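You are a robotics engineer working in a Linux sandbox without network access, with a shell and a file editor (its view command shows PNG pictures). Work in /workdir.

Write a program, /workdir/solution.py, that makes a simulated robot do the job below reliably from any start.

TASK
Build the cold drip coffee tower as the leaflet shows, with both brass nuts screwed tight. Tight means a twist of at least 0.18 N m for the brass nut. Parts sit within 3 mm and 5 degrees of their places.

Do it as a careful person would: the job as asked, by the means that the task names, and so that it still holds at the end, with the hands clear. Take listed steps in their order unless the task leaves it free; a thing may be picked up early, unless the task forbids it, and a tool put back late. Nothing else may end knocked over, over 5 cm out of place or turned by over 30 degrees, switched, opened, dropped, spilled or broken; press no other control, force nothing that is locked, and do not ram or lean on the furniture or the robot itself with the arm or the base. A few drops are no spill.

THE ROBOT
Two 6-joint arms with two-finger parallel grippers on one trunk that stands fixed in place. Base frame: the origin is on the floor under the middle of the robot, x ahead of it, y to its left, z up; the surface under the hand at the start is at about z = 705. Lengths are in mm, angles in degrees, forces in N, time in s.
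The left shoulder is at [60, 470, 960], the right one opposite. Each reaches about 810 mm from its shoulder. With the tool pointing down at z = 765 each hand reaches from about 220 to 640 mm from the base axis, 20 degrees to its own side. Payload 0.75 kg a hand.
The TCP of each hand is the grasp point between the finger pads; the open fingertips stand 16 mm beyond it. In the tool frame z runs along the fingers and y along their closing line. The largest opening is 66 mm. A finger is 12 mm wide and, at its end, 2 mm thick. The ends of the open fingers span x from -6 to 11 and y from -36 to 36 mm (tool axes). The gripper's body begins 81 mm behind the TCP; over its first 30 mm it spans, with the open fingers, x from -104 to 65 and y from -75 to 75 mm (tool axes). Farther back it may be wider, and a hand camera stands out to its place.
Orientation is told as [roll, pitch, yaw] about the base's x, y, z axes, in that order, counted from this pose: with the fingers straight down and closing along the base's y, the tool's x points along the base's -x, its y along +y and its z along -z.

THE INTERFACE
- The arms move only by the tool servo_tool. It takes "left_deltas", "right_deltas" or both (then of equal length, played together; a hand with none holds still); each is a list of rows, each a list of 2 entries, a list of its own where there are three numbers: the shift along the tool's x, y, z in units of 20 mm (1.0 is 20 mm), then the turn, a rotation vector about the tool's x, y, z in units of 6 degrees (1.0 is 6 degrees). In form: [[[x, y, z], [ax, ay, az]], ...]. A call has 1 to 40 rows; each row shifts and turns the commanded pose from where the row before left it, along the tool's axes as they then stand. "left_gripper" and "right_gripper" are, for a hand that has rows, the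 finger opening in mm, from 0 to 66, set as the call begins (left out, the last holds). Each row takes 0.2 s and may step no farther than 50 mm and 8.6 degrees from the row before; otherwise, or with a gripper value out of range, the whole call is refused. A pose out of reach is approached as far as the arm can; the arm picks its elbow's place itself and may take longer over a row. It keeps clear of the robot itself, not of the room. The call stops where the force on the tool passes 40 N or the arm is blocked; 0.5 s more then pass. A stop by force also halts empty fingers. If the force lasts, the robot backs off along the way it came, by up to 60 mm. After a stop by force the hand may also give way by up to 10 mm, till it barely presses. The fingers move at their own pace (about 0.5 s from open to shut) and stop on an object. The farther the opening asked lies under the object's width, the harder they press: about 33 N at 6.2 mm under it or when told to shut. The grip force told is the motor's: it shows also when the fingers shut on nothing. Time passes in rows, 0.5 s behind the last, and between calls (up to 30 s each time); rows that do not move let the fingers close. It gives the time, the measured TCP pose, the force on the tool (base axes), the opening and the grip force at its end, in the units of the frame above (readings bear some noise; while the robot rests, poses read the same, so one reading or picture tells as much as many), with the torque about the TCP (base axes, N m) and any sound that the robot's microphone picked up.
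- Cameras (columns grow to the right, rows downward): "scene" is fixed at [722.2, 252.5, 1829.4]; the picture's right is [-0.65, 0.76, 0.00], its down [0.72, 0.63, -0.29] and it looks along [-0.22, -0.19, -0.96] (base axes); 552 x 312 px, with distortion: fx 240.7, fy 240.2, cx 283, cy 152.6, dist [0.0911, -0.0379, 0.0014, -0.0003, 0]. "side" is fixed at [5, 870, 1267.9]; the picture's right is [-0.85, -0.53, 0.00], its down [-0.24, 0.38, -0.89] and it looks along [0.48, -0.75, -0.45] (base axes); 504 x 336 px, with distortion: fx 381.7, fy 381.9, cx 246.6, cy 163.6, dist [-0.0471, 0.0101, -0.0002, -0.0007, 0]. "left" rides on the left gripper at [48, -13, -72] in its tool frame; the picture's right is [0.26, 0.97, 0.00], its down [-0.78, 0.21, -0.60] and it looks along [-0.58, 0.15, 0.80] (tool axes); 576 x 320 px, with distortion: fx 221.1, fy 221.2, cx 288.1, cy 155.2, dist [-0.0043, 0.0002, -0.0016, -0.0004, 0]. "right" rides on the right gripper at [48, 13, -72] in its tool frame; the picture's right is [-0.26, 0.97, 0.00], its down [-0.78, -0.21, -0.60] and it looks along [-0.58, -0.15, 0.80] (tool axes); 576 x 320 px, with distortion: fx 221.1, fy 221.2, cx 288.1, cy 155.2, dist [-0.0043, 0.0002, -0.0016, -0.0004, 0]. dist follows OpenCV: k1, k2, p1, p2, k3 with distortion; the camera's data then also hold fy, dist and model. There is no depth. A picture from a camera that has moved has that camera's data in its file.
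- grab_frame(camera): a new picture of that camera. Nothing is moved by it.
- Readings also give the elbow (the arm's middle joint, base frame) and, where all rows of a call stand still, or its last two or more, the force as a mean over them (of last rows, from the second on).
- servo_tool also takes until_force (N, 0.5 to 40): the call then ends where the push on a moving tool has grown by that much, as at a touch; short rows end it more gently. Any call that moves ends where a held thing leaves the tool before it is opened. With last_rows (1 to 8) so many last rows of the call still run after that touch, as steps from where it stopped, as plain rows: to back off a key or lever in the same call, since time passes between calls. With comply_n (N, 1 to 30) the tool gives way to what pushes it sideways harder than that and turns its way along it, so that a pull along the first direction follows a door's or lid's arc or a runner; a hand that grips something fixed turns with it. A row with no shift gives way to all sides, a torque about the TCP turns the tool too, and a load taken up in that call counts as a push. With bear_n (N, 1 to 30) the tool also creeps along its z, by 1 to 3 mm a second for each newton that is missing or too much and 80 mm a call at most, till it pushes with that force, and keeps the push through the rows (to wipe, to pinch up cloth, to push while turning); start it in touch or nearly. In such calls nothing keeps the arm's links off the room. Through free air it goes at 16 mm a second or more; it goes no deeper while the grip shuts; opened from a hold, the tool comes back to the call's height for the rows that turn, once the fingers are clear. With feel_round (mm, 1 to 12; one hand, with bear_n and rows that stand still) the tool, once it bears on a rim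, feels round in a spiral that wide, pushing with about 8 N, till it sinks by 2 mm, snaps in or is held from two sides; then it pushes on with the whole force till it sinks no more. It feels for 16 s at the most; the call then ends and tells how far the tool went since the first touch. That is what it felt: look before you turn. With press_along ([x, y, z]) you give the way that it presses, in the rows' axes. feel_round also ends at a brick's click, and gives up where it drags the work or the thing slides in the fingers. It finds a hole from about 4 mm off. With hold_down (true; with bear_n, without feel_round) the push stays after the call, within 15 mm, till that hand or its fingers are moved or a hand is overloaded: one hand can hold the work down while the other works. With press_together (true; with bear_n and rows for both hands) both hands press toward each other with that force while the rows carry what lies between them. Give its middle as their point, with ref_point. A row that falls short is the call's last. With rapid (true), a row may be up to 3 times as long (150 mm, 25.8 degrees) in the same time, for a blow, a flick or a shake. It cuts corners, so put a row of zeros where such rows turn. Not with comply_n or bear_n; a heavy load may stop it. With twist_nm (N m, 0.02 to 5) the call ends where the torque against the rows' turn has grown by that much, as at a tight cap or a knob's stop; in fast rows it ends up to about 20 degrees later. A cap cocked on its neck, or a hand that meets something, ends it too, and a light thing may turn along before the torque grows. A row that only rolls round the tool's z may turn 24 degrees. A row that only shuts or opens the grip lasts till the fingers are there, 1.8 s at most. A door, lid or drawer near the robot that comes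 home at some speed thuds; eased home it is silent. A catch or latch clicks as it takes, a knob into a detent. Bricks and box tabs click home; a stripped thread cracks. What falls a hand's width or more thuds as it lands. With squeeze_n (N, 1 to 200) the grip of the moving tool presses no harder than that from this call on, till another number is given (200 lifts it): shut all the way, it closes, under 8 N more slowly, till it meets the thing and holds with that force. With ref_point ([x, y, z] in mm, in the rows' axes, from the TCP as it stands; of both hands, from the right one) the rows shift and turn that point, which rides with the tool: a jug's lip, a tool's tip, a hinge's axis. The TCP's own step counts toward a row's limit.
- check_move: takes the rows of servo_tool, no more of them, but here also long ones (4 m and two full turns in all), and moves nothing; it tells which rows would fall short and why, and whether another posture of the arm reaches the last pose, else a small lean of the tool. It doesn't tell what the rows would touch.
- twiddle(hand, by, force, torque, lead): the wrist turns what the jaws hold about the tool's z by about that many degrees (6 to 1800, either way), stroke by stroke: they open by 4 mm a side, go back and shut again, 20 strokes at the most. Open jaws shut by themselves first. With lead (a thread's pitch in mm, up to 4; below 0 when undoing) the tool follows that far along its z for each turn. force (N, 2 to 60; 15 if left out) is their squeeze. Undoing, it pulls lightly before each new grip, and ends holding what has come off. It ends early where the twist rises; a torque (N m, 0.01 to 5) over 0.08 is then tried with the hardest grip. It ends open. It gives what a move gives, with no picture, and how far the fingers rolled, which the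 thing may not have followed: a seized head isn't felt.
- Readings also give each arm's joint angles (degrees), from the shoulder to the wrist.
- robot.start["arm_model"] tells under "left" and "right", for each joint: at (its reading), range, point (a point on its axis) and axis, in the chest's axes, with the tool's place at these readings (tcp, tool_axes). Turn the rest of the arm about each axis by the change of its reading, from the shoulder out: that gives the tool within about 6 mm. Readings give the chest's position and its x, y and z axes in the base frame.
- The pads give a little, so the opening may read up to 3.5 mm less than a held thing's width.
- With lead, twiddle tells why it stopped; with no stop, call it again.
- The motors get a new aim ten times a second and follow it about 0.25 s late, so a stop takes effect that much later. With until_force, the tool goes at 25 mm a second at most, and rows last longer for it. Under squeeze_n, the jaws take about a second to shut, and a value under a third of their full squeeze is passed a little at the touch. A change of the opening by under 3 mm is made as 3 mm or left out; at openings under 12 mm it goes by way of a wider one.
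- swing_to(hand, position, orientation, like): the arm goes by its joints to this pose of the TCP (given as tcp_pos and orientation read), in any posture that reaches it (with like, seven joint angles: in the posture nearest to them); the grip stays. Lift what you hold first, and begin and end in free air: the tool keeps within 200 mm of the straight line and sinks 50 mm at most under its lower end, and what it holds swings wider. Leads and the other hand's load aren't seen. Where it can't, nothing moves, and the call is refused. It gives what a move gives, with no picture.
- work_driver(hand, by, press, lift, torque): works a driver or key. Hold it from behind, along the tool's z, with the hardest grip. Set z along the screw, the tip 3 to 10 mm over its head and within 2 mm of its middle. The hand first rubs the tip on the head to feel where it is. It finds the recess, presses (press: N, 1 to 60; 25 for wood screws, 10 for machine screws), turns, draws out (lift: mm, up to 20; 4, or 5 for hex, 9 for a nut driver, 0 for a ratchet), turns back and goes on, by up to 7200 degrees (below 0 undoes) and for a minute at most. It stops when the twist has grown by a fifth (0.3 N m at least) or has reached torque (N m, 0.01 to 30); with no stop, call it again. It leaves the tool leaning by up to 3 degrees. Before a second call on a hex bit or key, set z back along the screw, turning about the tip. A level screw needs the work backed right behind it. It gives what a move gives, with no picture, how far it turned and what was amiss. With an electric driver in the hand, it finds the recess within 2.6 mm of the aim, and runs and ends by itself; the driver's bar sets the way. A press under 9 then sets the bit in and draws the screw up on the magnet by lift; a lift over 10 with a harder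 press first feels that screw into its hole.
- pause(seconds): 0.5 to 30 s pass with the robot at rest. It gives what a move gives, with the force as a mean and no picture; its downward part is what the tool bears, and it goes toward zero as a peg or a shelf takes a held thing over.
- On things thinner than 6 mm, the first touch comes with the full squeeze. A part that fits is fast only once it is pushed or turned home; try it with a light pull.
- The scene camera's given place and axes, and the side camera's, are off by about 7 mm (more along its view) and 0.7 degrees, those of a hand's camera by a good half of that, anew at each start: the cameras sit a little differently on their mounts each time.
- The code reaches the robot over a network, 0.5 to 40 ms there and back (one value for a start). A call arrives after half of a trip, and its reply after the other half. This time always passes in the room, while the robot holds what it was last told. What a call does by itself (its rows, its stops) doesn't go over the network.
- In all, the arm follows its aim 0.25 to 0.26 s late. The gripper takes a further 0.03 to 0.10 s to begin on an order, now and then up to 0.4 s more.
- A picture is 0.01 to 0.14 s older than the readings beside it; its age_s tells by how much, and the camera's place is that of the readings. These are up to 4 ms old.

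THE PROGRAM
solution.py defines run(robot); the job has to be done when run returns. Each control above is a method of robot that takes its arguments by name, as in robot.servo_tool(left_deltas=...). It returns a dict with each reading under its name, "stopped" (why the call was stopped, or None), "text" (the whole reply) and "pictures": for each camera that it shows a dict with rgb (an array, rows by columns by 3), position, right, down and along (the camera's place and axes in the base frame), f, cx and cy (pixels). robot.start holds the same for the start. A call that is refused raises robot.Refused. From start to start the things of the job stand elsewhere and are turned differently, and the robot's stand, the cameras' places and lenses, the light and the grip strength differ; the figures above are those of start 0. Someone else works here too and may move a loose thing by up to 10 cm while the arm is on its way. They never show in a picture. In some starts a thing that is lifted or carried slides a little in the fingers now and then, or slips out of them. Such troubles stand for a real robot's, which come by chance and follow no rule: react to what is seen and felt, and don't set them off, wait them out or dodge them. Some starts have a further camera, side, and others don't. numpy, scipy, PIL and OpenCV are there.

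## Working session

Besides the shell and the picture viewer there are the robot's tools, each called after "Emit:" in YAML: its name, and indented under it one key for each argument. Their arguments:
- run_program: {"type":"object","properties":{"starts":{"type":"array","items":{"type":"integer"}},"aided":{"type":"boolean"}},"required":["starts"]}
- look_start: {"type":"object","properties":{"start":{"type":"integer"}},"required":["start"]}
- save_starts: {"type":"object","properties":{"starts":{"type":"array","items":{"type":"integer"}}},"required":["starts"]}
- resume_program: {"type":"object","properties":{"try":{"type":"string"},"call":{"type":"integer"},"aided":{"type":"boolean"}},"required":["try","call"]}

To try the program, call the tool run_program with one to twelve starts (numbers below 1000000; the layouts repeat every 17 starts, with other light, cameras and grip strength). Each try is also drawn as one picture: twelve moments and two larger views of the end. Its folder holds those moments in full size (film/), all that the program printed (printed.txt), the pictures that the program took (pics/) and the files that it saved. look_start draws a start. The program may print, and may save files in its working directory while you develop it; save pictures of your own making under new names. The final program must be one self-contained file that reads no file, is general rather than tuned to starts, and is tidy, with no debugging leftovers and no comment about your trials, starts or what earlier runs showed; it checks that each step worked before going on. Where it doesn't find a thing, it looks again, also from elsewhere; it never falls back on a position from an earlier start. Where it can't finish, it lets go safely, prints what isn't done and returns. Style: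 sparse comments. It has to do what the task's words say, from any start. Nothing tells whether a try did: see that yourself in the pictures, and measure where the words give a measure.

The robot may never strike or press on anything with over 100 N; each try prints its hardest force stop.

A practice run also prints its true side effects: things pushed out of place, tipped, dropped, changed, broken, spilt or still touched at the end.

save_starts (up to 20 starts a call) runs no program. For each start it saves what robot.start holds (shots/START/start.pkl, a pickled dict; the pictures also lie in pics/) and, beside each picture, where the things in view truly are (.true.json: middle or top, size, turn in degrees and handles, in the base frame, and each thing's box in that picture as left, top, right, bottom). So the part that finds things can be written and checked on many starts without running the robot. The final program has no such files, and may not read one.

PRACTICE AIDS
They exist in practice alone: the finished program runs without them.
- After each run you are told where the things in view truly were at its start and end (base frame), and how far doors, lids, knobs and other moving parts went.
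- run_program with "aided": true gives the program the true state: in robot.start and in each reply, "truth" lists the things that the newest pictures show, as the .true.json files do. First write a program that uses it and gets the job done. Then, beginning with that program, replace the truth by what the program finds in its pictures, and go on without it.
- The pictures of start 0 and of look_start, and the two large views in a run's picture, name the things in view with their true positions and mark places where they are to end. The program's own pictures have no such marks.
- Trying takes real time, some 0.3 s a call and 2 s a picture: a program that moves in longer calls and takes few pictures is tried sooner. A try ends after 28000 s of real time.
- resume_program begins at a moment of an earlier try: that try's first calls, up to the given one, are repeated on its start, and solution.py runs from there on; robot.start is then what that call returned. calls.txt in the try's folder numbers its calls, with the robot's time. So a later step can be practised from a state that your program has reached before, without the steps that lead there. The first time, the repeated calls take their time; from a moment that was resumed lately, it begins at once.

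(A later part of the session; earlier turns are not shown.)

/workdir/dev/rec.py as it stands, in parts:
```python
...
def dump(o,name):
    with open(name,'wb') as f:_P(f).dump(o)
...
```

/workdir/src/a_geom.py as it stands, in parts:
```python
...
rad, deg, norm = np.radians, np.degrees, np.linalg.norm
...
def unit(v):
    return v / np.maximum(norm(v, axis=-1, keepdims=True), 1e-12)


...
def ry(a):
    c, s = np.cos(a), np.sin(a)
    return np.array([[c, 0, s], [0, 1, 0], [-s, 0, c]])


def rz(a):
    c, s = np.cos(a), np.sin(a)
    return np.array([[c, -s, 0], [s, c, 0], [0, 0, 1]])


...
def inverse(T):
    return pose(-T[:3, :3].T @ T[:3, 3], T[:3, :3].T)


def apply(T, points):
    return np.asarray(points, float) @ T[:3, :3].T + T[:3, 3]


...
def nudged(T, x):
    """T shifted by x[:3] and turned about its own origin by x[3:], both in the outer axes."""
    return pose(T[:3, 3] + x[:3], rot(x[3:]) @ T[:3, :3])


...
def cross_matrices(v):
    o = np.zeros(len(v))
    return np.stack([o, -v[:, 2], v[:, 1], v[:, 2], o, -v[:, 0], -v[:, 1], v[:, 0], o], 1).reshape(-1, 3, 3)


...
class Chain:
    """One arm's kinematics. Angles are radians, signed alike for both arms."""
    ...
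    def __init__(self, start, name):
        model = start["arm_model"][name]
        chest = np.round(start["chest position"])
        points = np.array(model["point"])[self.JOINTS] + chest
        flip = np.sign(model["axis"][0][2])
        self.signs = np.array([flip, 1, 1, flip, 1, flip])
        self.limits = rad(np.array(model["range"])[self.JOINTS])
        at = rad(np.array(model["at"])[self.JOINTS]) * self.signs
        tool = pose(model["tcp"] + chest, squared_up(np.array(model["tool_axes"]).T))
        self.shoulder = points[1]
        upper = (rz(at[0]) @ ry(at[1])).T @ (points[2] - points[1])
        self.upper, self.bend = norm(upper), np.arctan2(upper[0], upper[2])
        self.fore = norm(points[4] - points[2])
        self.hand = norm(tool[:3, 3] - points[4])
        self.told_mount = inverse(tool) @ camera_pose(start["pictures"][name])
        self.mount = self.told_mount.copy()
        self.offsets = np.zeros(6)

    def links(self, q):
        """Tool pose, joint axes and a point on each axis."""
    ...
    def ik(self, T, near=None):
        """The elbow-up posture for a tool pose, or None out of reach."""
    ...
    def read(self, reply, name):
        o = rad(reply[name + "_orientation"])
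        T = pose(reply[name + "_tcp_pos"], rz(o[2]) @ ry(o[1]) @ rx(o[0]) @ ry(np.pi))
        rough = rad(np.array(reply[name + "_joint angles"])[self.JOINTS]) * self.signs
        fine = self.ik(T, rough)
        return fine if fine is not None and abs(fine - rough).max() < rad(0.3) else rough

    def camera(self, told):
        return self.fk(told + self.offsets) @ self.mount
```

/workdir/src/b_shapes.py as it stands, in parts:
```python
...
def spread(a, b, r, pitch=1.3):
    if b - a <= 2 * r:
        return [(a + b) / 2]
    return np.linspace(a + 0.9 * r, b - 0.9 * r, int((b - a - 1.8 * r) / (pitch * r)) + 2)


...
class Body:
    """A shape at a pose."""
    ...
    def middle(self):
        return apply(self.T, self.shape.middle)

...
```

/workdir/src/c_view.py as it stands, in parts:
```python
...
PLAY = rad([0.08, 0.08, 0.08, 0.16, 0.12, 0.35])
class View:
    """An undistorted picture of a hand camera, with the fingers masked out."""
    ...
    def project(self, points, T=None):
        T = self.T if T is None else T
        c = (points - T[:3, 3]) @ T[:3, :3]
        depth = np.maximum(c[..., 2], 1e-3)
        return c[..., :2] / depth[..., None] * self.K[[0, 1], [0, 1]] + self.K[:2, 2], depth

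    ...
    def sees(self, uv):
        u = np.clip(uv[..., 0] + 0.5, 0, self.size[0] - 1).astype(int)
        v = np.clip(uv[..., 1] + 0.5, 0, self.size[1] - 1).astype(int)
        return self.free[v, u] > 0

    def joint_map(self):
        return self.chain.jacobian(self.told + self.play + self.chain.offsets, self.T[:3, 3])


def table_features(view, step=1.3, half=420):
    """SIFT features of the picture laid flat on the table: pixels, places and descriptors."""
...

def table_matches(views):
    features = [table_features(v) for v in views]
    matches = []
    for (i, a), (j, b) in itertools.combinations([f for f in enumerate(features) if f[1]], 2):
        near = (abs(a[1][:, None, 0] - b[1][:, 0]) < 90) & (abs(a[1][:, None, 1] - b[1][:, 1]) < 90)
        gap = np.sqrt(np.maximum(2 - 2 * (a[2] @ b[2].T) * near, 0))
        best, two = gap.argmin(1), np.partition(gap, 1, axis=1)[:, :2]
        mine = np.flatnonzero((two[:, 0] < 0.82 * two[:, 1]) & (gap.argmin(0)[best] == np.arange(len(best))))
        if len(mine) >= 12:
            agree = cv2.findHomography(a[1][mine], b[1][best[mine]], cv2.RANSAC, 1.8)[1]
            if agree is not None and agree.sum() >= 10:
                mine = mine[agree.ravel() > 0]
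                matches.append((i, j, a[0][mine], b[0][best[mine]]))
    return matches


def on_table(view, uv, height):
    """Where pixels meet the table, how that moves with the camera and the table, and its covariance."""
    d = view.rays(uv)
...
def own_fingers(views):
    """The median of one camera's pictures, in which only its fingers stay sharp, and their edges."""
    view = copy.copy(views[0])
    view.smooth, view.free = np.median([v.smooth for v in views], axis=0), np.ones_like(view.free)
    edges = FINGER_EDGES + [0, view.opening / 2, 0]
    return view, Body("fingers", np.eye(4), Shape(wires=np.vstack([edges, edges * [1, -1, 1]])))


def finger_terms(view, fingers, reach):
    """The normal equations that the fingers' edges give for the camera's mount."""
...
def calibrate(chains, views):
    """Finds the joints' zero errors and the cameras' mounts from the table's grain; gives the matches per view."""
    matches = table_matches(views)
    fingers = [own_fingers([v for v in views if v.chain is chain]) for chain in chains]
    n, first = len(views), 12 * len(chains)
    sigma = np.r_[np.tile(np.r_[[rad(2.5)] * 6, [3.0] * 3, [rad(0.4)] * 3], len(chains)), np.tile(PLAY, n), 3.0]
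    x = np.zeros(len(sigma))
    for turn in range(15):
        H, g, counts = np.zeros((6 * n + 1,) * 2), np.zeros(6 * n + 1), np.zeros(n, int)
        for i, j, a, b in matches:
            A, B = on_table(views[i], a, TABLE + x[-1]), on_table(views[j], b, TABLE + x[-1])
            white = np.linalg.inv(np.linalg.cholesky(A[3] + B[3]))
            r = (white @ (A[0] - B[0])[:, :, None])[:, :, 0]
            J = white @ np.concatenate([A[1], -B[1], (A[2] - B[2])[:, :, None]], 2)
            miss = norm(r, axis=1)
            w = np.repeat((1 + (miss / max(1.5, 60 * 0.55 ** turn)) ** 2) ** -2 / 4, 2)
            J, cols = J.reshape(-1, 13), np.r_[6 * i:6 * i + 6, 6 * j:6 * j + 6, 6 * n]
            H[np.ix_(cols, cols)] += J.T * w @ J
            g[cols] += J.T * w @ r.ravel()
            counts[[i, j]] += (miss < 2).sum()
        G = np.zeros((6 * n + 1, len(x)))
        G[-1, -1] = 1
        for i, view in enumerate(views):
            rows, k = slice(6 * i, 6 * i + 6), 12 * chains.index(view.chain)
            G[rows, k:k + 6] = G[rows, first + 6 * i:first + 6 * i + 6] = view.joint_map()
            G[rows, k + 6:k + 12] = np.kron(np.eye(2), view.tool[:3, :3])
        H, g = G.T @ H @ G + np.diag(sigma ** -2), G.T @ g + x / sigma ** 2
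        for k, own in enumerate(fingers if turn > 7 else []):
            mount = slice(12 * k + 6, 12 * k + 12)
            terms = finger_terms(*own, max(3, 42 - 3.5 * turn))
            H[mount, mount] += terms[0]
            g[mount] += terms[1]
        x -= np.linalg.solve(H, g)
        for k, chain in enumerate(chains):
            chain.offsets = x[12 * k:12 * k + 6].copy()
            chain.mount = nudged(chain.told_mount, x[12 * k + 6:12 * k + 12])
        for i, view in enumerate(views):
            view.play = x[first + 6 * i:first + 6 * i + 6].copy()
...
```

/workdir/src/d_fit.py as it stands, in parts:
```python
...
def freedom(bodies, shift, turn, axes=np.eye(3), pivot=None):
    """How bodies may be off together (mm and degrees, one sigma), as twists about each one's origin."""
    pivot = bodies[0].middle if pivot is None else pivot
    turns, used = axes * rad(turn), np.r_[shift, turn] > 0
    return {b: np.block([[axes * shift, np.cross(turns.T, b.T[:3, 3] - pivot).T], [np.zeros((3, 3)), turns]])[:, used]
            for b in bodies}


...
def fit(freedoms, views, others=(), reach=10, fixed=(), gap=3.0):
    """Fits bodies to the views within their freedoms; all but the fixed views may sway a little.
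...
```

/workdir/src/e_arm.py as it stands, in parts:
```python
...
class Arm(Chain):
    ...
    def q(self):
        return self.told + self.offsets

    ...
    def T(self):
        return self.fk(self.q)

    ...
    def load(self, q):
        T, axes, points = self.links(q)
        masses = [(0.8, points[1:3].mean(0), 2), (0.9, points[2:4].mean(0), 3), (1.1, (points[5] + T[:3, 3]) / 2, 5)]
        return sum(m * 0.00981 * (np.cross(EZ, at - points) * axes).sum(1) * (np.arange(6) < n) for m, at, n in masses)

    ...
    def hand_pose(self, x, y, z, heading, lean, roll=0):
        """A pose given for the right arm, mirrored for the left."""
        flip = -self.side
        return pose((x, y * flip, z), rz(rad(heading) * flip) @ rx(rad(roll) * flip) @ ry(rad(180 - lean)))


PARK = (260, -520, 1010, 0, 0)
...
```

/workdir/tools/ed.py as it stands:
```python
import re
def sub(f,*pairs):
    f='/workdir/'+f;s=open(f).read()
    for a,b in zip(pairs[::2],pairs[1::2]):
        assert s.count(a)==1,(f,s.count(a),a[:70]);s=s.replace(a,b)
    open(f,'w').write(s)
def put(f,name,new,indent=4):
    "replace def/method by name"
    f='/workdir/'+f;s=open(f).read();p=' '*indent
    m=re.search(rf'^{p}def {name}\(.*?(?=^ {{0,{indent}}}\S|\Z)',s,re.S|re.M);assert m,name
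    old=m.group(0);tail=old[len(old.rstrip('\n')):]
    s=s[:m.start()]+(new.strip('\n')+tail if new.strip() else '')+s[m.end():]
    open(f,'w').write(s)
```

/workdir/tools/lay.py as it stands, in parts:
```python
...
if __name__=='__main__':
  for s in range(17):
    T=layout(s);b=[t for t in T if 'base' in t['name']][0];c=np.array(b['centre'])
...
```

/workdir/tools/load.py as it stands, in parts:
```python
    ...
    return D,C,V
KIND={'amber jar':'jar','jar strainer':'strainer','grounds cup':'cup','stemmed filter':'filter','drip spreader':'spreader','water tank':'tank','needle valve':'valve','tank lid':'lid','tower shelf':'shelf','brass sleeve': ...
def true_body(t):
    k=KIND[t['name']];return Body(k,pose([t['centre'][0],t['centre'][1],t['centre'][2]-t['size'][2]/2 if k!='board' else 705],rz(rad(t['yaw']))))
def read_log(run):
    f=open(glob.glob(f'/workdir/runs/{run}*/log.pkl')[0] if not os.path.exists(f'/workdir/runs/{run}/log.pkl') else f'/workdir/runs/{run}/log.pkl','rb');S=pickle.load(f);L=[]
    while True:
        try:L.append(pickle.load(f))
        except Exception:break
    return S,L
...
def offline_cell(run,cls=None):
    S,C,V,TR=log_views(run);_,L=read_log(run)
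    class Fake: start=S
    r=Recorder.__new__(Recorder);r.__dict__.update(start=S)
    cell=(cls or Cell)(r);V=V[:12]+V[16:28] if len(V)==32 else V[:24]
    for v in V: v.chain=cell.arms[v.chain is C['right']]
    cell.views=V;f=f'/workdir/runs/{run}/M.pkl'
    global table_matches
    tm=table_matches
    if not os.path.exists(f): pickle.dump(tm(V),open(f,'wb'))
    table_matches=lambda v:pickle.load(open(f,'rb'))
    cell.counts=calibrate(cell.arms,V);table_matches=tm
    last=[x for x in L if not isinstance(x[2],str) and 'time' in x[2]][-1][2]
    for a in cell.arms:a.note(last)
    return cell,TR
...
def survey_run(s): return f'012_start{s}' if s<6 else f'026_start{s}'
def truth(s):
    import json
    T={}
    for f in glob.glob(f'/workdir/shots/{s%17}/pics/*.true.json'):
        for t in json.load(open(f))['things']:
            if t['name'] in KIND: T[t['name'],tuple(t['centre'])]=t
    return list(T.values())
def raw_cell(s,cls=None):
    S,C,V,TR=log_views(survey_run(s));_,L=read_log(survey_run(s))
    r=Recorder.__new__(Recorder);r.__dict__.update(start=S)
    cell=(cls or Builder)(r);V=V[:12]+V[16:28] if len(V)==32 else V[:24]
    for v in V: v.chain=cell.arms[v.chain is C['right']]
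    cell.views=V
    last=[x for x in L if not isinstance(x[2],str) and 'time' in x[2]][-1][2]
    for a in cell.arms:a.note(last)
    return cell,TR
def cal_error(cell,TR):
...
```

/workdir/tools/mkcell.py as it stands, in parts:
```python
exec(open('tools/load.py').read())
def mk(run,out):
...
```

```bash
cd /workdir && cat > /tmp/e.py <<'E'
exec(open('/workdir/tools/ed.py').read())
put('src/c_view.py','table_matches','''
def table_matches(views):
    """Matched pixels for each pair of views, and which of them surely lie on the table, not the floor."""
    features = [table_features(v) for v in views]
    matches = []
    for (i, a), (j, b) in itertools.combinations([f for f in enumerate(features) if f[1]], 2):
        near = (abs(a[1][:, None, 0] - b[1][:, 0]) < 110) & (abs(a[1][:, None, 1] - b[1][:, 1]) < 110)
        gap = np.sqrt(np.maximum(2 - 2 * (a[2] @ b[2].T) * near, 0))
        best, two = gap.argmin(1), np.partition(gap, 1, axis=1)[:, :2]
        mine = np.flatnonzero((two[:, 0] < 0.85 * two[:, 1]) & (gap.argmin(0)[best] == np.arange(len(best))))
        here, there = a[1][mine], b[1][best[mine]]
        sure = (abs((here + there) / 2 - [540, -80]) < [180, 610]).all(1)
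        agree = cv2.findHomography(here[sure], there[sure], cv2.RANSAC, 1.8)[1] if sure.sum() >= 10 else None
        sure[sure] = agree is not None and agree.sum() >= 9 and agree.ravel() > 0
        if len(mine) >= 8:
            matches.append((i, j, a[0][mine], b[0][best[mine]], sure))
    return matches
''',0)
sub('src/c_view.py','for i, j, a, b in matches:\n','for i, j, a, b, sure in matches:\n            if turn < 9 and not sure.any():\n                continue\n',
'w = np.repeat((1 + (miss / max(1.5, 60 * 0.55 ** turn)) ** 2) ** -2 / 4, 2)','w = np.repeat((sure | (turn >= 9)) * (1 + (miss / max(1.5, 120 * 0.6 ** turn)) ** 2) ** -2 / 4, 2)',
'range(15)','range(17)','fingers if turn > 7','fingers if turn > 9','42 - 3.5 * turn','49 - 3.5 * turn')
sub('tools/load.py',"            if t['name'] in KIND: T[t['name'],tuple(t['centre'])]=t\n    return list(T.values())","            if t['name'] in KIND: T[t['name'],tuple(t['centre'])]=t\n    return list(T.values())",
"def raw_cell(s,cls=None):","""def cached_calibrate(s,cell):
    global table_matches
    f=f'/workdir/ck/M{s}.pkl';tm=table_matches
    if not os.path.exists(f): pickle.dump(tm(cell.views),open(f,'wb'))
    M=pickle.load(open(f,'rb'));table_matches=lambda v:M
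    c=calibrate(cell.arms,cell.views);table_matches=tm;return c,M
def raw_cell(s,cls=None):""")
E
python /tmp/e.py; cat > /tmp/a.py <<'E'
exec(open('tools/load.py').read())
for s in map(int,sys.argv[1:]):
    cell,TR=raw_cell(s);t=time.time();c,M=cached_calibrate(s,cell);x,sd=calibrate.info
    print(s,len(TR),'n',c.sum(),c.min(),'off',deg(x[:6]).round(1),deg(x[12:18]).round(1),'tab',x[-1].round(1),cal_error(cell,TR),f'{time.time()-t:.0f}s',flush=True)
E
(python /tmp/a.py 0 2 4 6 8 10 12 14 16 > /tmp/o1 & python /tmp/a.py 1 3 5 7 9 11 13 15 > /tmp/o2; wait); cat /tmp/o1 /tmp/o2 | sed 's/  */ /g'; python -c "
exec(open('tools/load.py').read())
print(raw_cell(9)[1][5])"
```

```text
0 17 n 6630 98 off [-1.2 0.3 -0.2 1.5 -2.4 -1.2] [-1.2 -0.1 0.2 1.2 1.2 1.3] tab 1.4 err mean [-0.27 -3.85 -2.43] sd [3.96 1.21 2.36] max [6.13 5.66 8.08] score 0.72 11s
2 17 n 7644 78 off [-0.8 0.4 -0.2 4. 1.4 0.8] [-1.2 -0.3 0.3 5. -0.5 -1.3] tab 0.8 err mean [-1.64 5.45 -1.53] sd [1.31 0.5 1.65] max [4.56 6.47 4.81] score 0.73 10s
4 17 n 10532 147 off [ 1.4 -0.5 0.5 -2.4 1. 0.2] [ 1.5 0.1 -0. -2.4 -1.7 1.5] tab 1.9 err mean [ 0.7 2.22 -0.41] sd [2.64 0.76 0.8 ] max [4.63 3.32 1.76] score 0.74 10s
6 17 n 11080 124 off [ 0.2 -0.3 0.3 0.5 1.6 -1.3] [-0.5 -0.2 -0.1 2.4 0.4 1.5] tab 2.4 err mean [-2.95 2.68 -0.23] sd [2.44 1.01 1.97] max [6.56 3.99 4.16] score 0.76 9s
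8 17 n 10836 173 off [-0.7 0.3 0.2 3.5 2.1 1. ] [ 0.7 0.1 0.1 -0.3 -0.4 2.1] tab -1.0 err mean [-3.59 4.28 -2.14] sd [2.96 1.08 1.15] max [8.6 6.11 5.06] score 0.79 10s
10 17 n 8540 97 off [ 1.8 -0.1 -0.4 -4.2 1.9 -0.3] [-0.3 -0.2 0.1 1.8 -0.5 -2.5] tab 3.4 err mean [-0.09 1.89 0.14] sd [2.03 1.32 1.81] max [4.53 3.66 3.15] score 0.75 8s
12 17 n 5358 48 off [ 0.4 -0.5 0.4 -1.4 1.1 0.9] [ 1.3 0.3 -0.3 -2.3 0.6 -0.5] tab 6.8 err mean [-3.87 0.46 -1.17] sd [1.5 2.63 2.1 ] max [6.37 3.85 3.27] score 0.73 10s
14 17 n 7174 128 off [-2.1 -0.7 0.7 5.4 -3.8 1.8] [-0.6 -0. 0. -0.9 0.3 -1. ] tab 3.9 err mean [ 2.25 -2.72 0.64] sd [2.67 4.18 1.25] max [6.66 7.9 2.4 ] score 0.74 10s
1 17 n 13702 336 off [-0.5 0.1 -0.1 0.8 1.6 1.2] [-0.4 -0.2 0.2 0.6 2.7 -3.7] tab 1.7 err mean [-7.17 0.09 -0.69] sd [1.84 0.92 1.2 ] max [10.03 2.06 3.04] score 0.76 12s
3 17 n 8024 119 off [-0.1 0.3 -0.4 1.4 1.5 -0.4] [ 0.5 0.2 -0.2 0.1 -0.3 0.2] tab 1.9 err mean [-0.42 2.77 -0.25] sd [1.63 0.55 0.52] max [3.63 3.77 1.18] score 0.75 10s
5 17 n 6858 130 off [-0.7 0.2 -0.3 2.1 0.5 1.1] [-0.1 -0.1 0.2 0.4 -0.1 -2.7] tab 1.5 err mean [-0.22 0.92 -1.47] sd [0.67 0.49 1.26] max [1.59 2.16 3.54] score 0.73 10s
7 17 n 7968 151 off [ 0.2 0. -0.3 -1.1 -1.1 -2.6] [ 0.5 -0.2 0.4 -2.2 -1.4 1.8] tab 0.9 err mean [ 3.79 -2.01 -1.36] sd [1.07 0.43 1.63] max [5.6 2.57 4.67] score 0.73 9s
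9 17 n 4862 55 off [ 0.8 0.2 -0. -0.9 2.7 0.9] [ 0.5 0.5 -0.3 -0.2 0.3 -1.1] tab 3.5 err mean [-3.2 2.62 -2.67] sd [3.52 1.46 2.6 ] max [8.89 4.95 7.12] score 0.80 9s
11 17 n 7848 57 off [-0.5 0.5 -0.9 0.3 -1.2 -0.6] [ 1.3 0. 0.3 -4. -2.1 1.2] tab 1.5 err mean [ 5.39 -1.72 -1.22] sd [1.45 0.47 1.76] max [8.3 2.36 4.64] score 0.76 9s
13 17 n 8590 90 off [ 1.2 0.2 -0.5 -1.6 0.9 0.2] [ 2. 0.1 -0. -3.7 -3. 2.2] tab 2.8 err mean [ 4.85 3.28 -0.14] sd [2.83 0.67 1.08] max [8.04 4.69 1.96] score 0.75 10s
15 17 n 10552 182 off [0.2 0.1 0. 0.4 1.2 2.1] [ 0.6 0.1 0. -0.9 -0.2 -3.4] tab 0.0 err mean [-1.76 1.69 -1.67] sd [1.3 0.76 1.32] max [4.21 3.13 3.48] score 0.75 10s
{'name': 'water tank', 'centre': [508.0, 140.0, 740.0], 'size': [57.0, 57.0, 74.0], 'yaw': 144.0, 'tilt': 48, 'foot_top_z': [686.0, 795.0]}Traceback (most recent call last):
  File "/tmp/a.py", line 3, in <module>
    cell,TR=raw_cell(s);t=time.time();c,M=cached_calibrate(s,cell);x,sd=calibrate.info
                                          ~~~~~~~~~~~~~~~~^^^^^^^^
  File "<string>", line 157, in cached_calibrate
  File "/workdir/src/c_view.py", line 139, in calibrate
    for i, j, a, b, sure in matches:
        ^^^^^^^^^^^^^^^^
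ValueError: not enough values to unpack (expected 5, got 4)
```

```bash
cd /workdir && ls -la ck | head -40; rm ck/M16.pkl; cat > tools/meas.py <<'E'
exec(open('tools/load.py').read())
for s in map(int,sys.argv[1:]):
    cell,TR=raw_cell(s);c,M=cached_calibrate(s,cell);V=cell.views
    B=[true_body(t) for t in TR];out=[]
    for k,(b,tt) in enumerate(zip(B,TR)):
        if tt['tilt'] or b.kind not in ('tank','strainer','shelf','cup','sleeve','lid','spreader','base','filter'):continue
        p=b.T[:3,3].copy();vs=[v for v in V if v.sees(v.project(b.middle[None])[0])[0] and norm(v.T[:3,3]-b.middle)<520]
        for _ in(0,1):fit([freedom([b],(4,4,3),(.1,.1,1))],vs,B)
        if b.score<.6:continue
        for v in vs:
            c=Body(b.kind,b.T);O=[x for x in B if x is not b]
            fit([freedom([c],(1.5,1.5,1.5),(0,0,.3))],[v],O,4,[v])
            if c.score>.6 and c.seen>30:
                R=v.T[:3,:3];cov=R.T@c.spread[:3,:3]@R;cc=apply(inverse(v.T),c.T[:3,3]);d=unit(cc)
                out.append((V.index(v),k,p,cc,cov*2+np.eye(3)*.25**2+np.outer(d,d)*(6**2)))
    good=[]
    for i,j,a,b,_ in M:
        A,Bb=on_table(V[i],a,705+calibrate.info[0][-1]),on_table(V[j],b,705+calibrate.info[0][-1]);m=norm(A[0]-Bb[0],axis=1)<6
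        if m.sum()>3:good.append((i,j,a[m],b[m]))
    fingers=[finger_terms(*own_fingers([v for v in V if v.chain is c]),3) for c in cell.arms]
    for v in V: v.rgb=v.rgb[:2,:2]
    for v in V: del v.free
    dump((cell,good,out,calibrate.info[0],fingers),f'ck/meas{s}.pkl');print(s,len(out),flush=True)
E
(python tools/meas.py 0 2 4 6 8 10 12 14 16 > /tmp/o1 & python tools/meas.py 1 3 5 7 9 11 13 15 > /tmp/o2; wait); cat /tmp/o1 /tmp/o2 | tr '\n' ';'
```

```text
total 146720
drwxr-xr-x  2 agent agent     4096 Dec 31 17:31 .
drwxr-xr-x 12 agent agent     4096 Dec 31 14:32 ..
-rw-r--r--  1 agent agent 32484339 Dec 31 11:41 F.pkl
-rw-r--r--  1 agent agent   407311 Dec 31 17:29 M0.pkl
-rw-r--r--  1 agent agent   532439 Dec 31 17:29 M1.pkl
-rw-r--r--  1 agent agent   480516 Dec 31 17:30 M10.pkl
-rw-r--r--  1 agent agent   418372 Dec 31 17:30 M11.pkl
-rw-r--r--  1 agent agent   367846 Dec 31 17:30 M12.pkl
-rw-r--r--  1 agent agent   441090 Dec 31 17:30 M13.pkl
-rw-r--r--  1 agent agent   449230 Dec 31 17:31 M14.pkl
-rw-r--r--  1 agent agent   480864 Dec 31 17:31 M15.pkl
-rw-r--r--  1 agent agent   231357 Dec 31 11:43 M16.pkl
-rw-r--r--  1 agent agent   445800 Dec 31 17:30 M2.pkl
-rw-r--r--  1 agent agent   405600 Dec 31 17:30 M3.pkl
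-rw-r--r--  1 agent agent   478617 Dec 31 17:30 M4.pkl
-rw-r--r--  1 agent agent   398651 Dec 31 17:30 M5.pkl
-rw-r--r--  1 agent agent   497411 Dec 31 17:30 M6.pkl
-rw-r--r--  1 agent agent   406276 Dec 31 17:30 M7.pkl
-rw-r--r--  1 agent agent   501973 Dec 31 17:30 M8.pkl
-rw-r--r--  1 agent agent   406968 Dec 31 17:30 M9.pkl
-rw-r--r--  1 agent agent 48751850 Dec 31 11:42 PP.pkl
-rw-r--r--  1 agent agent 10338351 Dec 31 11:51 base0.pkl
-rw-r--r--  1 agent agent 18076129 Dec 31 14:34 cell0.pkl
-rw-r--r--  1 agent agent 33184749 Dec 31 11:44 fing.pkl
0 60;2 76;4 51;6 66;8 69;10 48;12 68;14 52;16 68;1 77;3 63;5 62;7 51;9 44;11 62;13 64;15 56;
```

```bash
cd /workdir && cat > tools/tba.py <<'E'
exec(open('tools/load.py').read())
def extras(v,prev):
    a=v.chain;q=v.told+a.offsets;J=v.joint_map();T,ax,pts=a.links(q);ld=a.load(q);way=np.sign(v.told-prev)
    cols={f'k{j}':J[:,j]*rad(ld[j]) for j in (1,2,3,4)}
    cols.update({f'b{j}':J[:,j]*rad(way[j]) for j in range(6)})
    cols.update({f'g{j}':J[:,j]*rad(np.tanh(ld[j]/.1)) for j in (3,4)})
    for n,d in(('up',pts[2]-pts[1]),('fo',pts[3]-pts[2])): cols[n]=np.r_[unit(d),0,0,0]
    for k in range(3): cols['s'+'xyz'[k]+a.name[0]]=np.r_[np.eye(3)[k],0,0,0]
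    for k in range(2): cols['t'+'xyz'[k]+a.name[0]]=np.r_[np.cross(np.eye(3)[k],v.T[:3,3]-a.shoulder),np.eye(3)[k]]*rad(1)
    cols.update({f'sc{j}':J[:,j]*(v.told[j]-[0,0,1.5,0,1.3,0][j])*.01 for j in range(6)})
    return cols
def solve(s,names,sig,anch=True,data={}):
    if s not in data: data[s]=load(f'ck/meas{s}.pkl') if False else None
    return None
View.__setstate__=lambda v,d:v.__dict__.update(d)
def tba(s,EXT,anch=True,prior=rad([2.5]*6),fixed={},tab=3.):
    cell,M,out,x0,fing=load(f'ck/meas{s}.pkl');V=cell.views;C=cell.arms;n=len(V);names=list(EXT)
    sigma=np.r_[np.tile(np.r_[prior,[3.]*3,[rad(.4)]*3],2),np.tile(PLAY,n),tab,[EXT[k] for k in names]]
    x=np.r_[x0,np.zeros(len(names))];m0=x.copy();E=[];F=[]
    for i,v in enumerate(V):
        prev=V[i-1].told if i%12 else v.chain.ik(v.chain.hand_pose(*PARK));c=extras(v,prev)
        E.append(np.array([c.get(k,np.zeros(6)) for k in names]).reshape(-1,6).T);F.append(sum((c.get(k,0)*w for k,w in fixed.items()),np.zeros(6)))
    nb=len(x0)
    for it in range(6):
        for k,c in enumerate(C): c.offsets=x[12*k:12*k+6].copy();c.mount=nudged(c.told_mount,x[12*k+6:12*k+12])
        for i,v in enumerate(V):
            v.play=x[24+6*i:30+6*i].copy();v.T=nudged(v.chain.camera(v.told+v.play),E[i]@x[nb:]+F[i]);v.tool=v.T@inverse(v.chain.mount)
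        H,g=np.zeros((6*n+1,)*2),np.zeros(6*n+1);c1=c2=0;res=[]
        for i,j,a,b in M:
            A,B=on_table(V[i],a,705+x[nb-1]),on_table(V[j],b,705+x[nb-1]);white=np.linalg.inv(np.linalg.cholesky(A[3]+B[3]))
            r=(white@(A[0]-B[0])[:,:,None])[:,:,0];J=white@np.concatenate([A[1],-B[1],(A[2]-B[2])[:,:,None]],2);miss=norm(r,axis=1);sc=[6,4,2,1.5,1.5,1.5][it]
            w=np.repeat((1+(miss/sc)**2)**-2/4,2);J=J.reshape(-1,13);cols=np.r_[6*i:6*i+6,6*j:6*j+6,6*n];H[np.ix_(cols,cols)]+=J.T*w@J;g[cols]+=J.T*w@r.ravel();c1+=(miss**2/(1+(miss/sc)**2)).sum()/4
        for i,k,p,cc,cov in out:
            T=V[i].T;R=T[:3,:3];W=np.linalg.inv(np.linalg.cholesky(cov+np.eye(3)*.3**2));r=W@(R.T@(p-T[:3,3])-cc);J=W@R.T@np.c_[-np.eye(3),cross_matrices((p-T[:3,3])[None])[0]]
            w=1/(1+r@r/9);c2+=9*np.log(1+r@r/9);res.append(p-apply(T,cc))
            if anch:H[6*i:6*i+6,6*i:6*i+6]+=w*J.T@J;g[6*i:6*i+6]+=w*J.T@r
        G=np.zeros((6*n+1,len(x)));G[-1,nb-1]=1
        for i,v in enumerate(V):
            rows,k=slice(6*i,6*i+6),12*C.index(v.chain);G[rows,k:k+6]=G[rows,24+6*i:30+6*i]=v.joint_map();G[rows,k+6:k+12]=np.kron(np.eye(2),v.tool[:3,:3]);G[rows,nb:]=E[i]
        H,g=G.T@H@G+np.diag(sigma**-2),G.T@g+x/sigma**2
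        for k,(Hf,gf) in enumerate(fing):
            m=slice(12*k+6,12*k+12);H[m,m]+=Hf;g[m]+=gf+Hf@(x[m]-m0[m])
        x-=np.linalg.solve(H,g)
    sd=np.sqrt(np.diag(np.linalg.inv(H)))
    return dict(x=x,sd=sd,nb=nb,c=(c1,c2,((x/sigma)[24:nb-1]**2).sum()),n=len(out),res=np.array(res),play=deg(x[24:nb-1].reshape(-1,6)))
def report(EXT,S=range(17),**k):
    R=[tba(s,EXT,**k) for s in S];X=np.array([r['x'] for r in R]);SD=np.array([r['sd'] for r in R]);nb=R[0]['nb']
    O=np.vstack([X[:,:12],X[:,12:24]])
    print('cost',np.mean([r['c'] for r in R],0),'n',np.mean([r['n'] for r in R]).round(),'res rms',np.sqrt((np.vstack([r['res'] for r in R])**2).mean(0)),'play',np.vstack([r['play'] for r in R]).std(0))
    print(' off mean',deg(O[:,:6].mean(0)),'sd',deg(O[:,:6].std(0)),'+-',deg(SD[:,:6].mean(0)));print(' mount',O[:,6:9].mean(0),O[:,6:9].std(0),deg(O[:,9:].std(0)),'tab',X[:,nb-1].mean().round(1),X[:,nb-1].std().round(1))
    print(' '+' '.join(f'{k}:{X[:,nb+i].mean():.2f}~{X[:,nb+i].std():.2f}±{SD[:,nb+i].mean():.2f}' for i,k in enumerate(EXT)),flush=True)
    return R
E
cat > /tmp/a.py <<'E'
exec(open('tools/tba.py').read())
report({})
report({**{f'k{j}':.3 for j in(1,2,3,4)},**{f'b{j}':.3 for j in range(6)},'g3':.3,'g4':.3})
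E
cat > /tmp/b.py <<'E'
exec(open('tools/tba.py').read())
report({**{f'k{j}':.3 for j in(1,2,3,4)},**{f'b{j}':.3 for j in range(6)},'g3':.3,'g4':.3,'up':3,'fo':3,**{'s'+a+b:5 for a in 'xyz' for b in 'lr'},**{'t'+a+b:.5 for a in 'xy' for b in 'lr'},**{f'sc{j}':1 for j in range(6)}})
E
(python /tmp/a.py > /tmp/o1 & python /tmp/b.py > /tmp/o2; wait); cat /tmp/o1 /tmp/o2 | sed 's/  */ /g'
```

```text
cost [1486.91 91.47 72.42] n 61.0 res rms [1.04 0.97 2.25] play [0.05 0.06 0.04 0.19 0.06 0.13]
 off mean [ 0.02 0.09 -0.08 0.08 0.11 0.02] sd [0.98 0.49 0.69 2.31 1.58 1.72] +- [0.07 0.1 0.14 0.07 0.1 0.16]
 mount [ 0.78 0.69 -0.73] [3.03 2.5 3.76] [0.26 0.25 0.29] tab 1.4 0.8
 
cost [1483.61 85.07 57.81] n 61.0 res rms [1.02 0.96 2.26] play [0.05 0.04 0.04 0.17 0.06 0.13]
 off mean [ 0.02 0.22 -0.08 0.08 0.1 0.02] sd [0.99 0.77 0.73 2.32 1.55 1.75] +- [0.07 0.16 0.47 0.07 0.11 0.16]
 mount [ 0.82 0.69 -0.71] [3.04 2.53 3.77] [0.29 0.23 0.3 ] tab 1.4 0.8
 k1:-0.01~0.05±0.02 k2:-0.00~0.04±0.10 k3:-0.06~0.10±0.24 k4:-0.03~0.13±0.21 b0:-0.01~0.05±0.03 b1:-0.00~0.01±0.03 b2:-0.01~0.04±0.05 b3:0.00~0.04±0.05 b4:-0.01~0.02±0.04 b5:-0.02~0.02±0.08 g3:-0.00~0.09±0.08 g4:-0.02~0.04±0.07
cost [1445.69 62.26 7.59] n 61.0 res rms [0.97 0.89 2.21] play [0.02 0.02 0.01 0.04 0.03 0.07]
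 off mean [-0. -0.12 -0.05 0.08 0.15 -0. ] sd [0.7 0.37 0.37 2.28 1.5 1.62] +- [0.13 0.55 0.62 0.09 0.2 0.18]
 mount [ 0.81 0.71 -0.74] [3.06 2.47 3.73] [0.23 0.23 0.26] tab 1.4 0.8
 k1:0.02~0.02±0.07 k2:0.00~0.05±0.12 k3:-0.02~0.02±0.28 k4:0.04~0.04±0.25 b0:0.01~0.01±0.04 b1:-0.01~0.01±0.04 b2:-0.01~0.02±0.06 b3:-0.00~0.01±0.05 b4:-0.01~0.02±0.04 b5:-0.01~0.02±0.09 g3:0.02~0.05±0.10 g4:-0.00~0.03±0.08 up:-0.13~0.48±1.52 fo:0.35~0.83±1.05 sxl:1.26~5.53±1.04 sxr:-0.64~4.02±1.05 syl:-0.22~2.61±0.87 syr:-0.22~1.94±1.00 szl:-0.71~0.86±2.05 szr:0.06~0.93±2.08 txl:-0.10~0.25±0.13 txr:0.03~0.13±0.13 tyl:0.00~0.28±0.16 tyr:0.02~0.19±0.15 sc0:-0.06~0.11±0.20 sc1:0.00~0.14±0.79 sc2:0.15~0.08±0.42 sc3:0.07~0.16±0.57 sc4:0.11~0.08±0.49 sc5:0.02~0.03±0.13
```

```bash
cd /workdir && cat > /tmp/a.py <<'E'
exec(open('tools/tba.py').read())
R=report({**{'s'+a+b:6 for b in 'lr' for a in 'xyz' },**{'t'+a+b:.5 for b in 'lr' for a in 'xy' }})
for r in R: x=r['x'];print(deg(x[[0,12]]),x[r['nb']:][:6].round(1),x[r['nb']:][6:],np.round(r['c']))
E
cat > /tmp/b.py <<'E'
exec(open('tools/tba.py').read())
R=report({**{'s'+a+b:6 for b in 'lr' for a in 'xy' }})
R=report({**{f'sc{j}':1 for j in range(6)}})
for s in range(17):
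    S=read_log(survey_run(s))[0];print(s,S['chest position'],np.array(S['arm_model']['left']['point'])[1],np.array(S['arm_model']['right']['point'])[1],np.array(S['arm_model']['left']['axis'])[0],Chain(S,'left').upper.round(1),Chain(S,'left').fore.round(1),Chain(S,'left').hand.round(1))
E
(python /tmp/a.py > /tmp/o1 & python /tmp/b.py > /tmp/o2; wait); cat /tmp/o1 /tmp/o2 | sed 's/  */ /g'
```

```text
cost [1447.2 62.04 9.19] n 61.0 res rms [0.97 0.89 2.2 ] play [0.02 0.02 0.02 0.05 0.04 0.08]
 off mean [-0. 0.01 -0.04 0.08 0.15 -0. ] sd [0.68 0.36 0.35 2.28 1.52 1.62] +- [0.11 0.2 0.18 0.08 0.14 0.18]
 mount [ 0.8 0.71 -0.74] [3.06 2.48 3.72] [0.23 0.24 0.26] tab 1.4 0.8
 sxl:1.42~5.64±0.71 syl:-0.38~2.84±0.70 szl:-0.92~0.82±1.12 sxr:-0.55~4.22±0.75 syr:-0.03~1.85±0.81 szr:-0.08~1.10±1.21 txl:-0.09~0.25±0.12 tyl:0.01~0.28±0.14 txr:0.01~0.12±0.12 tyr:0.01~0.20±0.14
[-0.44 -0.41] [-7.6 -1.7 -0.4 5. -0.9 2.9] [ 0.12 0.11 0.01 -0.2 ] [1241. 88. 6.]
[-0.25 -0.04] [ 4.8 -0.5 -1. 9.3 -2.1 -0.8] [-0.07 -0.2 0.1 0.15] [1803. 56. 7.]
[-1.24 -1.46] [ 4.7 -3. -1.4 -0.5 -4.3 1.1] [ 0.17 -0.11 0.27 -0.09] [1148. 82. 8.]
[-0.43 0.05] [ 3.6 -1.2 -1.5 -2.7 -0.7 -0.8] [ 0.03 0.15 0.01 -0.32] [1482. 39. 7.]
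[0.79 0.74] [ 6. 1.9 -0.6 -5.1 1.6 -0.8] [-0.22 -0.05 -0.05 0.17] [1709. 38. 8.]
[-0.57 -0.26] [ 1. -1.6 -0.4 0.4 -0.2 0.6] [-0.03 0.31 0.14 0.07] [1400. 43. 6.]
[-0.28 -0.75] [ 7. 0.6 -0.1 0.9 -2.2 -0.7] [-0.09 0.13 0.17 0.35] [1820. 53. 7.]
[0.43 0.53] [-4.5 0.8 0.5 -3. 2.5 0. ] [-0.22 0.41 -0.06 -0.02] [1359. 62. 4.]
[-1.08 0.06] [ 8.9 -2.1 -0.4 -0.1 0.5 0.9] [ 0.1 -0.55 -0.04 -0.05] [1544. 97. 7.]
[ 0.18 -0.12] [ 7.2 1.9 -1.9 3.3 1. 0. ] [-0.16 -0.52 -0.24 0.36] [953. 75. 7.]
[ 1.27 -0.58] [ 3.3 4.3 -1.2 -3.1 -1.7 -0.1] [-0.5 -0.1 0.06 0. ] [1535. 46. 5.]
[0.01 1.14] [-7.8 -1.4 -1.1 -5.5 3.5 -0.5] [-0.28 0.14 -0.16 -0.38] [1461. 53. 7.]
[0.37 0.74] [ 2.5 2.7 -0.7 1.6 -0.1 -2.3] [-0.47 -0.25 0.06 0.04] [1516. 102. 9.]
[0.52 1.39] [ 2.2 1.8 -1.7 -9.9 0.1 -0.2] [-0.3 0.25 -0.11 0.08] [1492. 45. 7.]
[-1.06 0.22] [-10.9 -8.9 -3.1 1.1 1.6 0.3] [ 0.61 0.4 -0.1 0.18] [1298. 106. 49.]
[-0.06 0.21] [ 4.4 -0.3 -0.2 -0.3 0.9 -0. ] [-0.12 -0.18 -0.05 -0.17] [1549. 41. 6.]
[0.29 0.02] [-0.6 0.4 -0.3 -0.8 -0.1 -1.1] [-0.09 0.15 0.08 0.09] [1292. 29. 5.]
cost [1451.24 63.57 15.73] n 61.0 res rms [0.96 0.88 2.19] play [0.02 0.03 0.02 0.08 0.04 0.08]
 off mean [-0.01 0.04 -0.02 0.07 0.11 -0.01] sd [0.7 0.2 0.29 2.33 1.52 1.62] +- [0.11 0.11 0.16 0.07 0.1 0.18]
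 mount [ 0.8 0.72 -0.73] [3.06 2.49 3.73] [0.22 0.24 0.26] tab 1.3 0.7
 sxl:1.37~5.99±0.68 syl:-0.36~2.22±0.67 sxr:-0.58~4.17±0.72 syr:-0.11~1.71±0.75
cost [1480.75 81.1 55.39] n 61.0 res rms [1.02 0.98 2.29] play [0.04 0.04 0.04 0.16 0.07 0.17]
 off mean [ 0.01 0.14 -0.1 0.08 0.09 0.02] sd [0.97 0.57 0.7 2.32 1.55 1.74] +- [0.08 0.11 0.15 0.07 0.11 0.16]
 mount [ 0.83 0.69 -0.72] [3.05 2.52 3.75] [0.27 0.24 0.29] tab 1.4 0.8
 sc0:-0.14~0.43±0.12 sc1:-0.10~0.45±0.23 sc2:0.07~0.21±0.20 sc3:0.13~0.45±0.23 sc4:0.14~0.25±0.19 sc5:-0.02~0.06±0.09
0 [-0.1, 0.1, 960.0] [ 60. 470. 0.] [ 60. -470. 0.] [ 0. 0. -1.] 305.8 299.9 199.7
1 [-0.1, 0.2, 960.0] [ 60. 470. 0.] [ 60. -470. 0.] [ 0. 0. -1.] 305.9 300.0 199.7
2 [-0.0, 0.0, 960.0] [ 60. 470. 0.] [ 60. -470. 0.] [ 0. 0. -1.] 305.9 300.0 199.8
3 [-0.1, 0.1, 959.9] [ 60. 470. 0.] [ 60. -470. 0.] [ 0. 0. -1.] 305.8 300.0 199.7
4 [-0.2, 0.0, 960.0] [ 60. 470. 0.] [ 60. -470. 0.] [ 0. 0. -1.] 305.9 300.0 199.8
5 [-0.1, 0.1, 959.9] [ 60. 470. 0.] [ 60. -470. 0.] [ 0. 0. -1.] 305.9 299.9 199.7
6 [-0.0, 0.0, 960.0] [ 60. 470. 0.] [ 60. -470. 0.] [ 0. 0. -1.] 305.9 300.0 199.7
7 [0.0, -0.1, 960.1] [ 60. 470. 0.] [ 60. -470. 0.] [ 0. 0. -1.] 305.9 300.0 199.7
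8 [0.0, 0.0, 959.9] [ 60. 470. 0.] [ 60. -470. 0.] [ 0. 0. -1.] 305.9 300.0 199.8
9 [-0.0, 0.0, 960.1] [ 60. 470. 0.] [ 60. -470. 0.] [ 0. 0. -1.] 305.8 300.0 199.7
10 [-0.2, 0.1, 959.9] [ 60. 470. 0.] [ 60. -470. 0.] [ 0. 0. -1.] 305.9 300.1 199.7
11 [0.2, 0.1, 960.0] [ 60. 470. 0.] [ 60. -470. 0.] [ 0. 0. -1.] 305.9 300.0 199.8
12 [-0.1, -0.1, 959.9] [ 60. 470. 0.] [ 60. -470. 0.] [ 0. 0. -1.] 305.8 300.1 199.7
13 [-0.0, -0.0, 960.0] [ 60. 470. 0.] [ 60. -470. 0.] [ 0. 0. -1.] 305.9 300.0 199.7
14 [-0.1, 0.1, 960.1] [ 60. 470. 0.] [ 60. -470. 0.] [ 0. 0. -1.] 305.8 300.0 199.8
15 [-0.1, 0.1, 960.0] [ 60. 470. 0.] [ 60. -470. 0.] [ 0. 0. -1.] 305.8 300.0 199.7
16 [0.0, -0.1, 960.0] [ 60. 470. 0.] [ 60. -470. 0.] [ 0. 0. -1.] 305.8 300.0 199.7
```

```bash
cd /workdir && python - <<'E'
exec(open('/workdir/tools/ed.py').read())
sub('tools/tba.py',"    return cols\n","""    def tw(axis,at): return np.r_[np.cross(axis,v.T[:3,3]-at),axis]*rad(1)
    h=a.name[0];U=rz(q[0])@ry(q[1]);Fo=rz(q[0])@ry(q[1]+q[2])
    cols['ur'+h]=tw(U[:,2],pts[1]);cols['ux'+h]=tw(U[:,0],pts[1]);cols['ex'+h]=tw(Fo[:,0],pts[2]);cols['ez'+h]=tw(Fo[:,2],pts[2]);cols['wx'+h]=tw(Fo[:,0],pts[3])
    cols['la'+h]=np.r_[U[:,1],0,0,0];cols['ra'+h]=np.r_[rz(q[0])[:,0],0,0,0];cols['w5'+h]=tw(np.cross(ax[4],ax[3]),pts[3]);cols['w6'+h]=tw(np.cross(ax[4],ax[5]),pts[3])
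    return cols
""")
E
cat > /tmp/a.py <<'E'
exec(open('tools/tba.py').read())
S=[0,1,2,4,6,8,9,11,13,15]
for names in eval(sys.argv[1]):
    print(names);report({n+b:(6 if n in('la','ra','sx','sy','sz') else 1.5) for n in names for b in 'lr'},S)
E
(python /tmp/a.py "[['sx','sy'],['ur'],['la'],['ur','ux','ex']]" > /tmp/o1 & python /tmp/a.py "[['sx','sy','ur','ux','ex','la','ra','w5','w6'],['sx','sy','tx','ty'],['ex']]" > /tmp/o2; wait); cat /tmp/o1 /tmp/o2 | sed 's/  */ /g' | grep -v mount
```

```text
['sx', 'sy']
cost [1475.73 64.79 13.92] n 62.0 res rms [1.04 0.95 2.25] play [0.02 0.02 0.02 0.07 0.05 0.08]
 off mean [-0.06 0.02 0.04 0.19 0.27 0.17] sd [0.75 0.22 0.29 2.35 1.6 1.67] +- [0.1 0.11 0.15 0.07 0.1 0.17]
 sxl:3.16~5.83±0.63 sxr:-0.27~5.22±0.74 syl:-0.29~1.57±0.62 syr:-0.34~1.91±0.77
['ur']
cost [1525.87 105.71 94.07] n 62.0 res rms [1.14 1.03 2.26] play [0.06 0.07 0.05 0.22 0.07 0.12]
 off mean [-0.06 0.16 -0.16 0.17 0.28 0.23] sd [0.99 0.53 0.69 2.33 1.65 1.85] +- [0.15 0.09 0.13 0.07 0.1 0.16]
 url:0.16~0.29±0.17 urr:-0.01~0.22±0.17
['la']
cost [1526.2 103.64 95.2 ] n 62.0 res rms [1.13 1.03 2.27] play [0.06 0.07 0.05 0.22 0.07 0.13]
 off mean [-0.02 0.16 -0.15 0.18 0.28 0.21] sd [0.97 0.52 0.69 2.35 1.65 1.88] +- [0.12 0.09 0.13 0.07 0.1 0.18]
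 lal:-0.21~1.52±0.82 lar:0.60~1.07±0.91
['ur', 'ux', 'ex']
cost [1522.87 102.17 90.78] n 62.0 res rms [1.13 1.01 2.26] play [0.05 0.07 0.05 0.21 0.07 0.12]
 off mean [ 0.04 0.17 -0.16 0.21 0.28 0.18] sd [1.02 0.54 0.7 2.32 1.66 1.79] +- [0.3 0.09 0.13 0.12 0.1 0.17]
 url:0.12~0.25±0.19 urr:-0.04~0.21±0.18 uxl:-0.05~0.10±0.14 uxr:0.01~0.11±0.14 exl:0.15~0.26±0.19 exr:0.08~0.28±0.20
['sx', 'sy', 'ur', 'ux', 'ex', 'la', 'ra', 'w5', 'w6']
cost [1473.32 65.01 10.99] n 62.0 res rms [1.04 0.95 2.24] play [0.02 0.02 0.02 0.06 0.04 0.07]
 off mean [0.03 0.02 0.03 0.18 0.27 0.09] sd [0.77 0.23 0.28 2.32 1.6 1.68] +- [0.33 0.14 0.19 0.24 0.1 0.24]
 sxl:3.16~5.88±0.79 sxr:-0.11~5.29±0.90 syl:-0.34~1.51±0.72 syr:-0.18~2.05±0.88 url:-0.00~0.12±0.21 urr:-0.10~0.20±0.21 uxl:0.02~0.10±0.19 uxr:0.07~0.10±0.19 exl:0.00~0.06±0.25 exr:0.16~0.10±0.26 lal:0.18~1.07±1.01 lar:0.52~0.79±1.06 ral:-0.06~0.52±1.02 rar:-0.34~0.73±1.14 w5l:0.07~0.07±0.18 w5r:0.00~0.06±0.19 w6l:0.03~0.05±0.25 w6r:0.00~0.06±0.25
['sx', 'sy', 'tx', 'ty']
cost [1472.05 63.82 7.62] n 62.0 res rms [1.04 0.94 2.27] play [0.02 0.02 0.01 0.04 0.04 0.07]
 off mean [-0.07 0.05 0.04 0.19 0.26 0.17] sd [0.74 0.36 0.32 2.29 1.58 1.66] +- [0.1 0.18 0.15 0.08 0.1 0.17]
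 sxl:3.04~5.61±0.64 sxr:-0.26~5.22±0.77 syl:-0.17~1.68±0.62 syr:-0.16~2.11±0.81 txl:-0.08~0.16±0.11 txr:-0.01~0.16±0.12 tyl:-0.07~0.28±0.14 tyr:0.02~0.28±0.14
['ex']
cost [1524.25 101.9 92.76] n 62.0 res rms [1.13 1.01 2.26] play [0.05 0.07 0.05 0.22 0.07 0.12]
 off mean [ 0.11 0.17 -0.16 0.21 0.28 0.18] sd [1.07 0.53 0.69 2.34 1.66 1.78] +- [0.11 0.09 0.13 0.07 0.1 0.16]
 exl:0.22~0.31±0.13 exr:0.07~0.24±0.13
```

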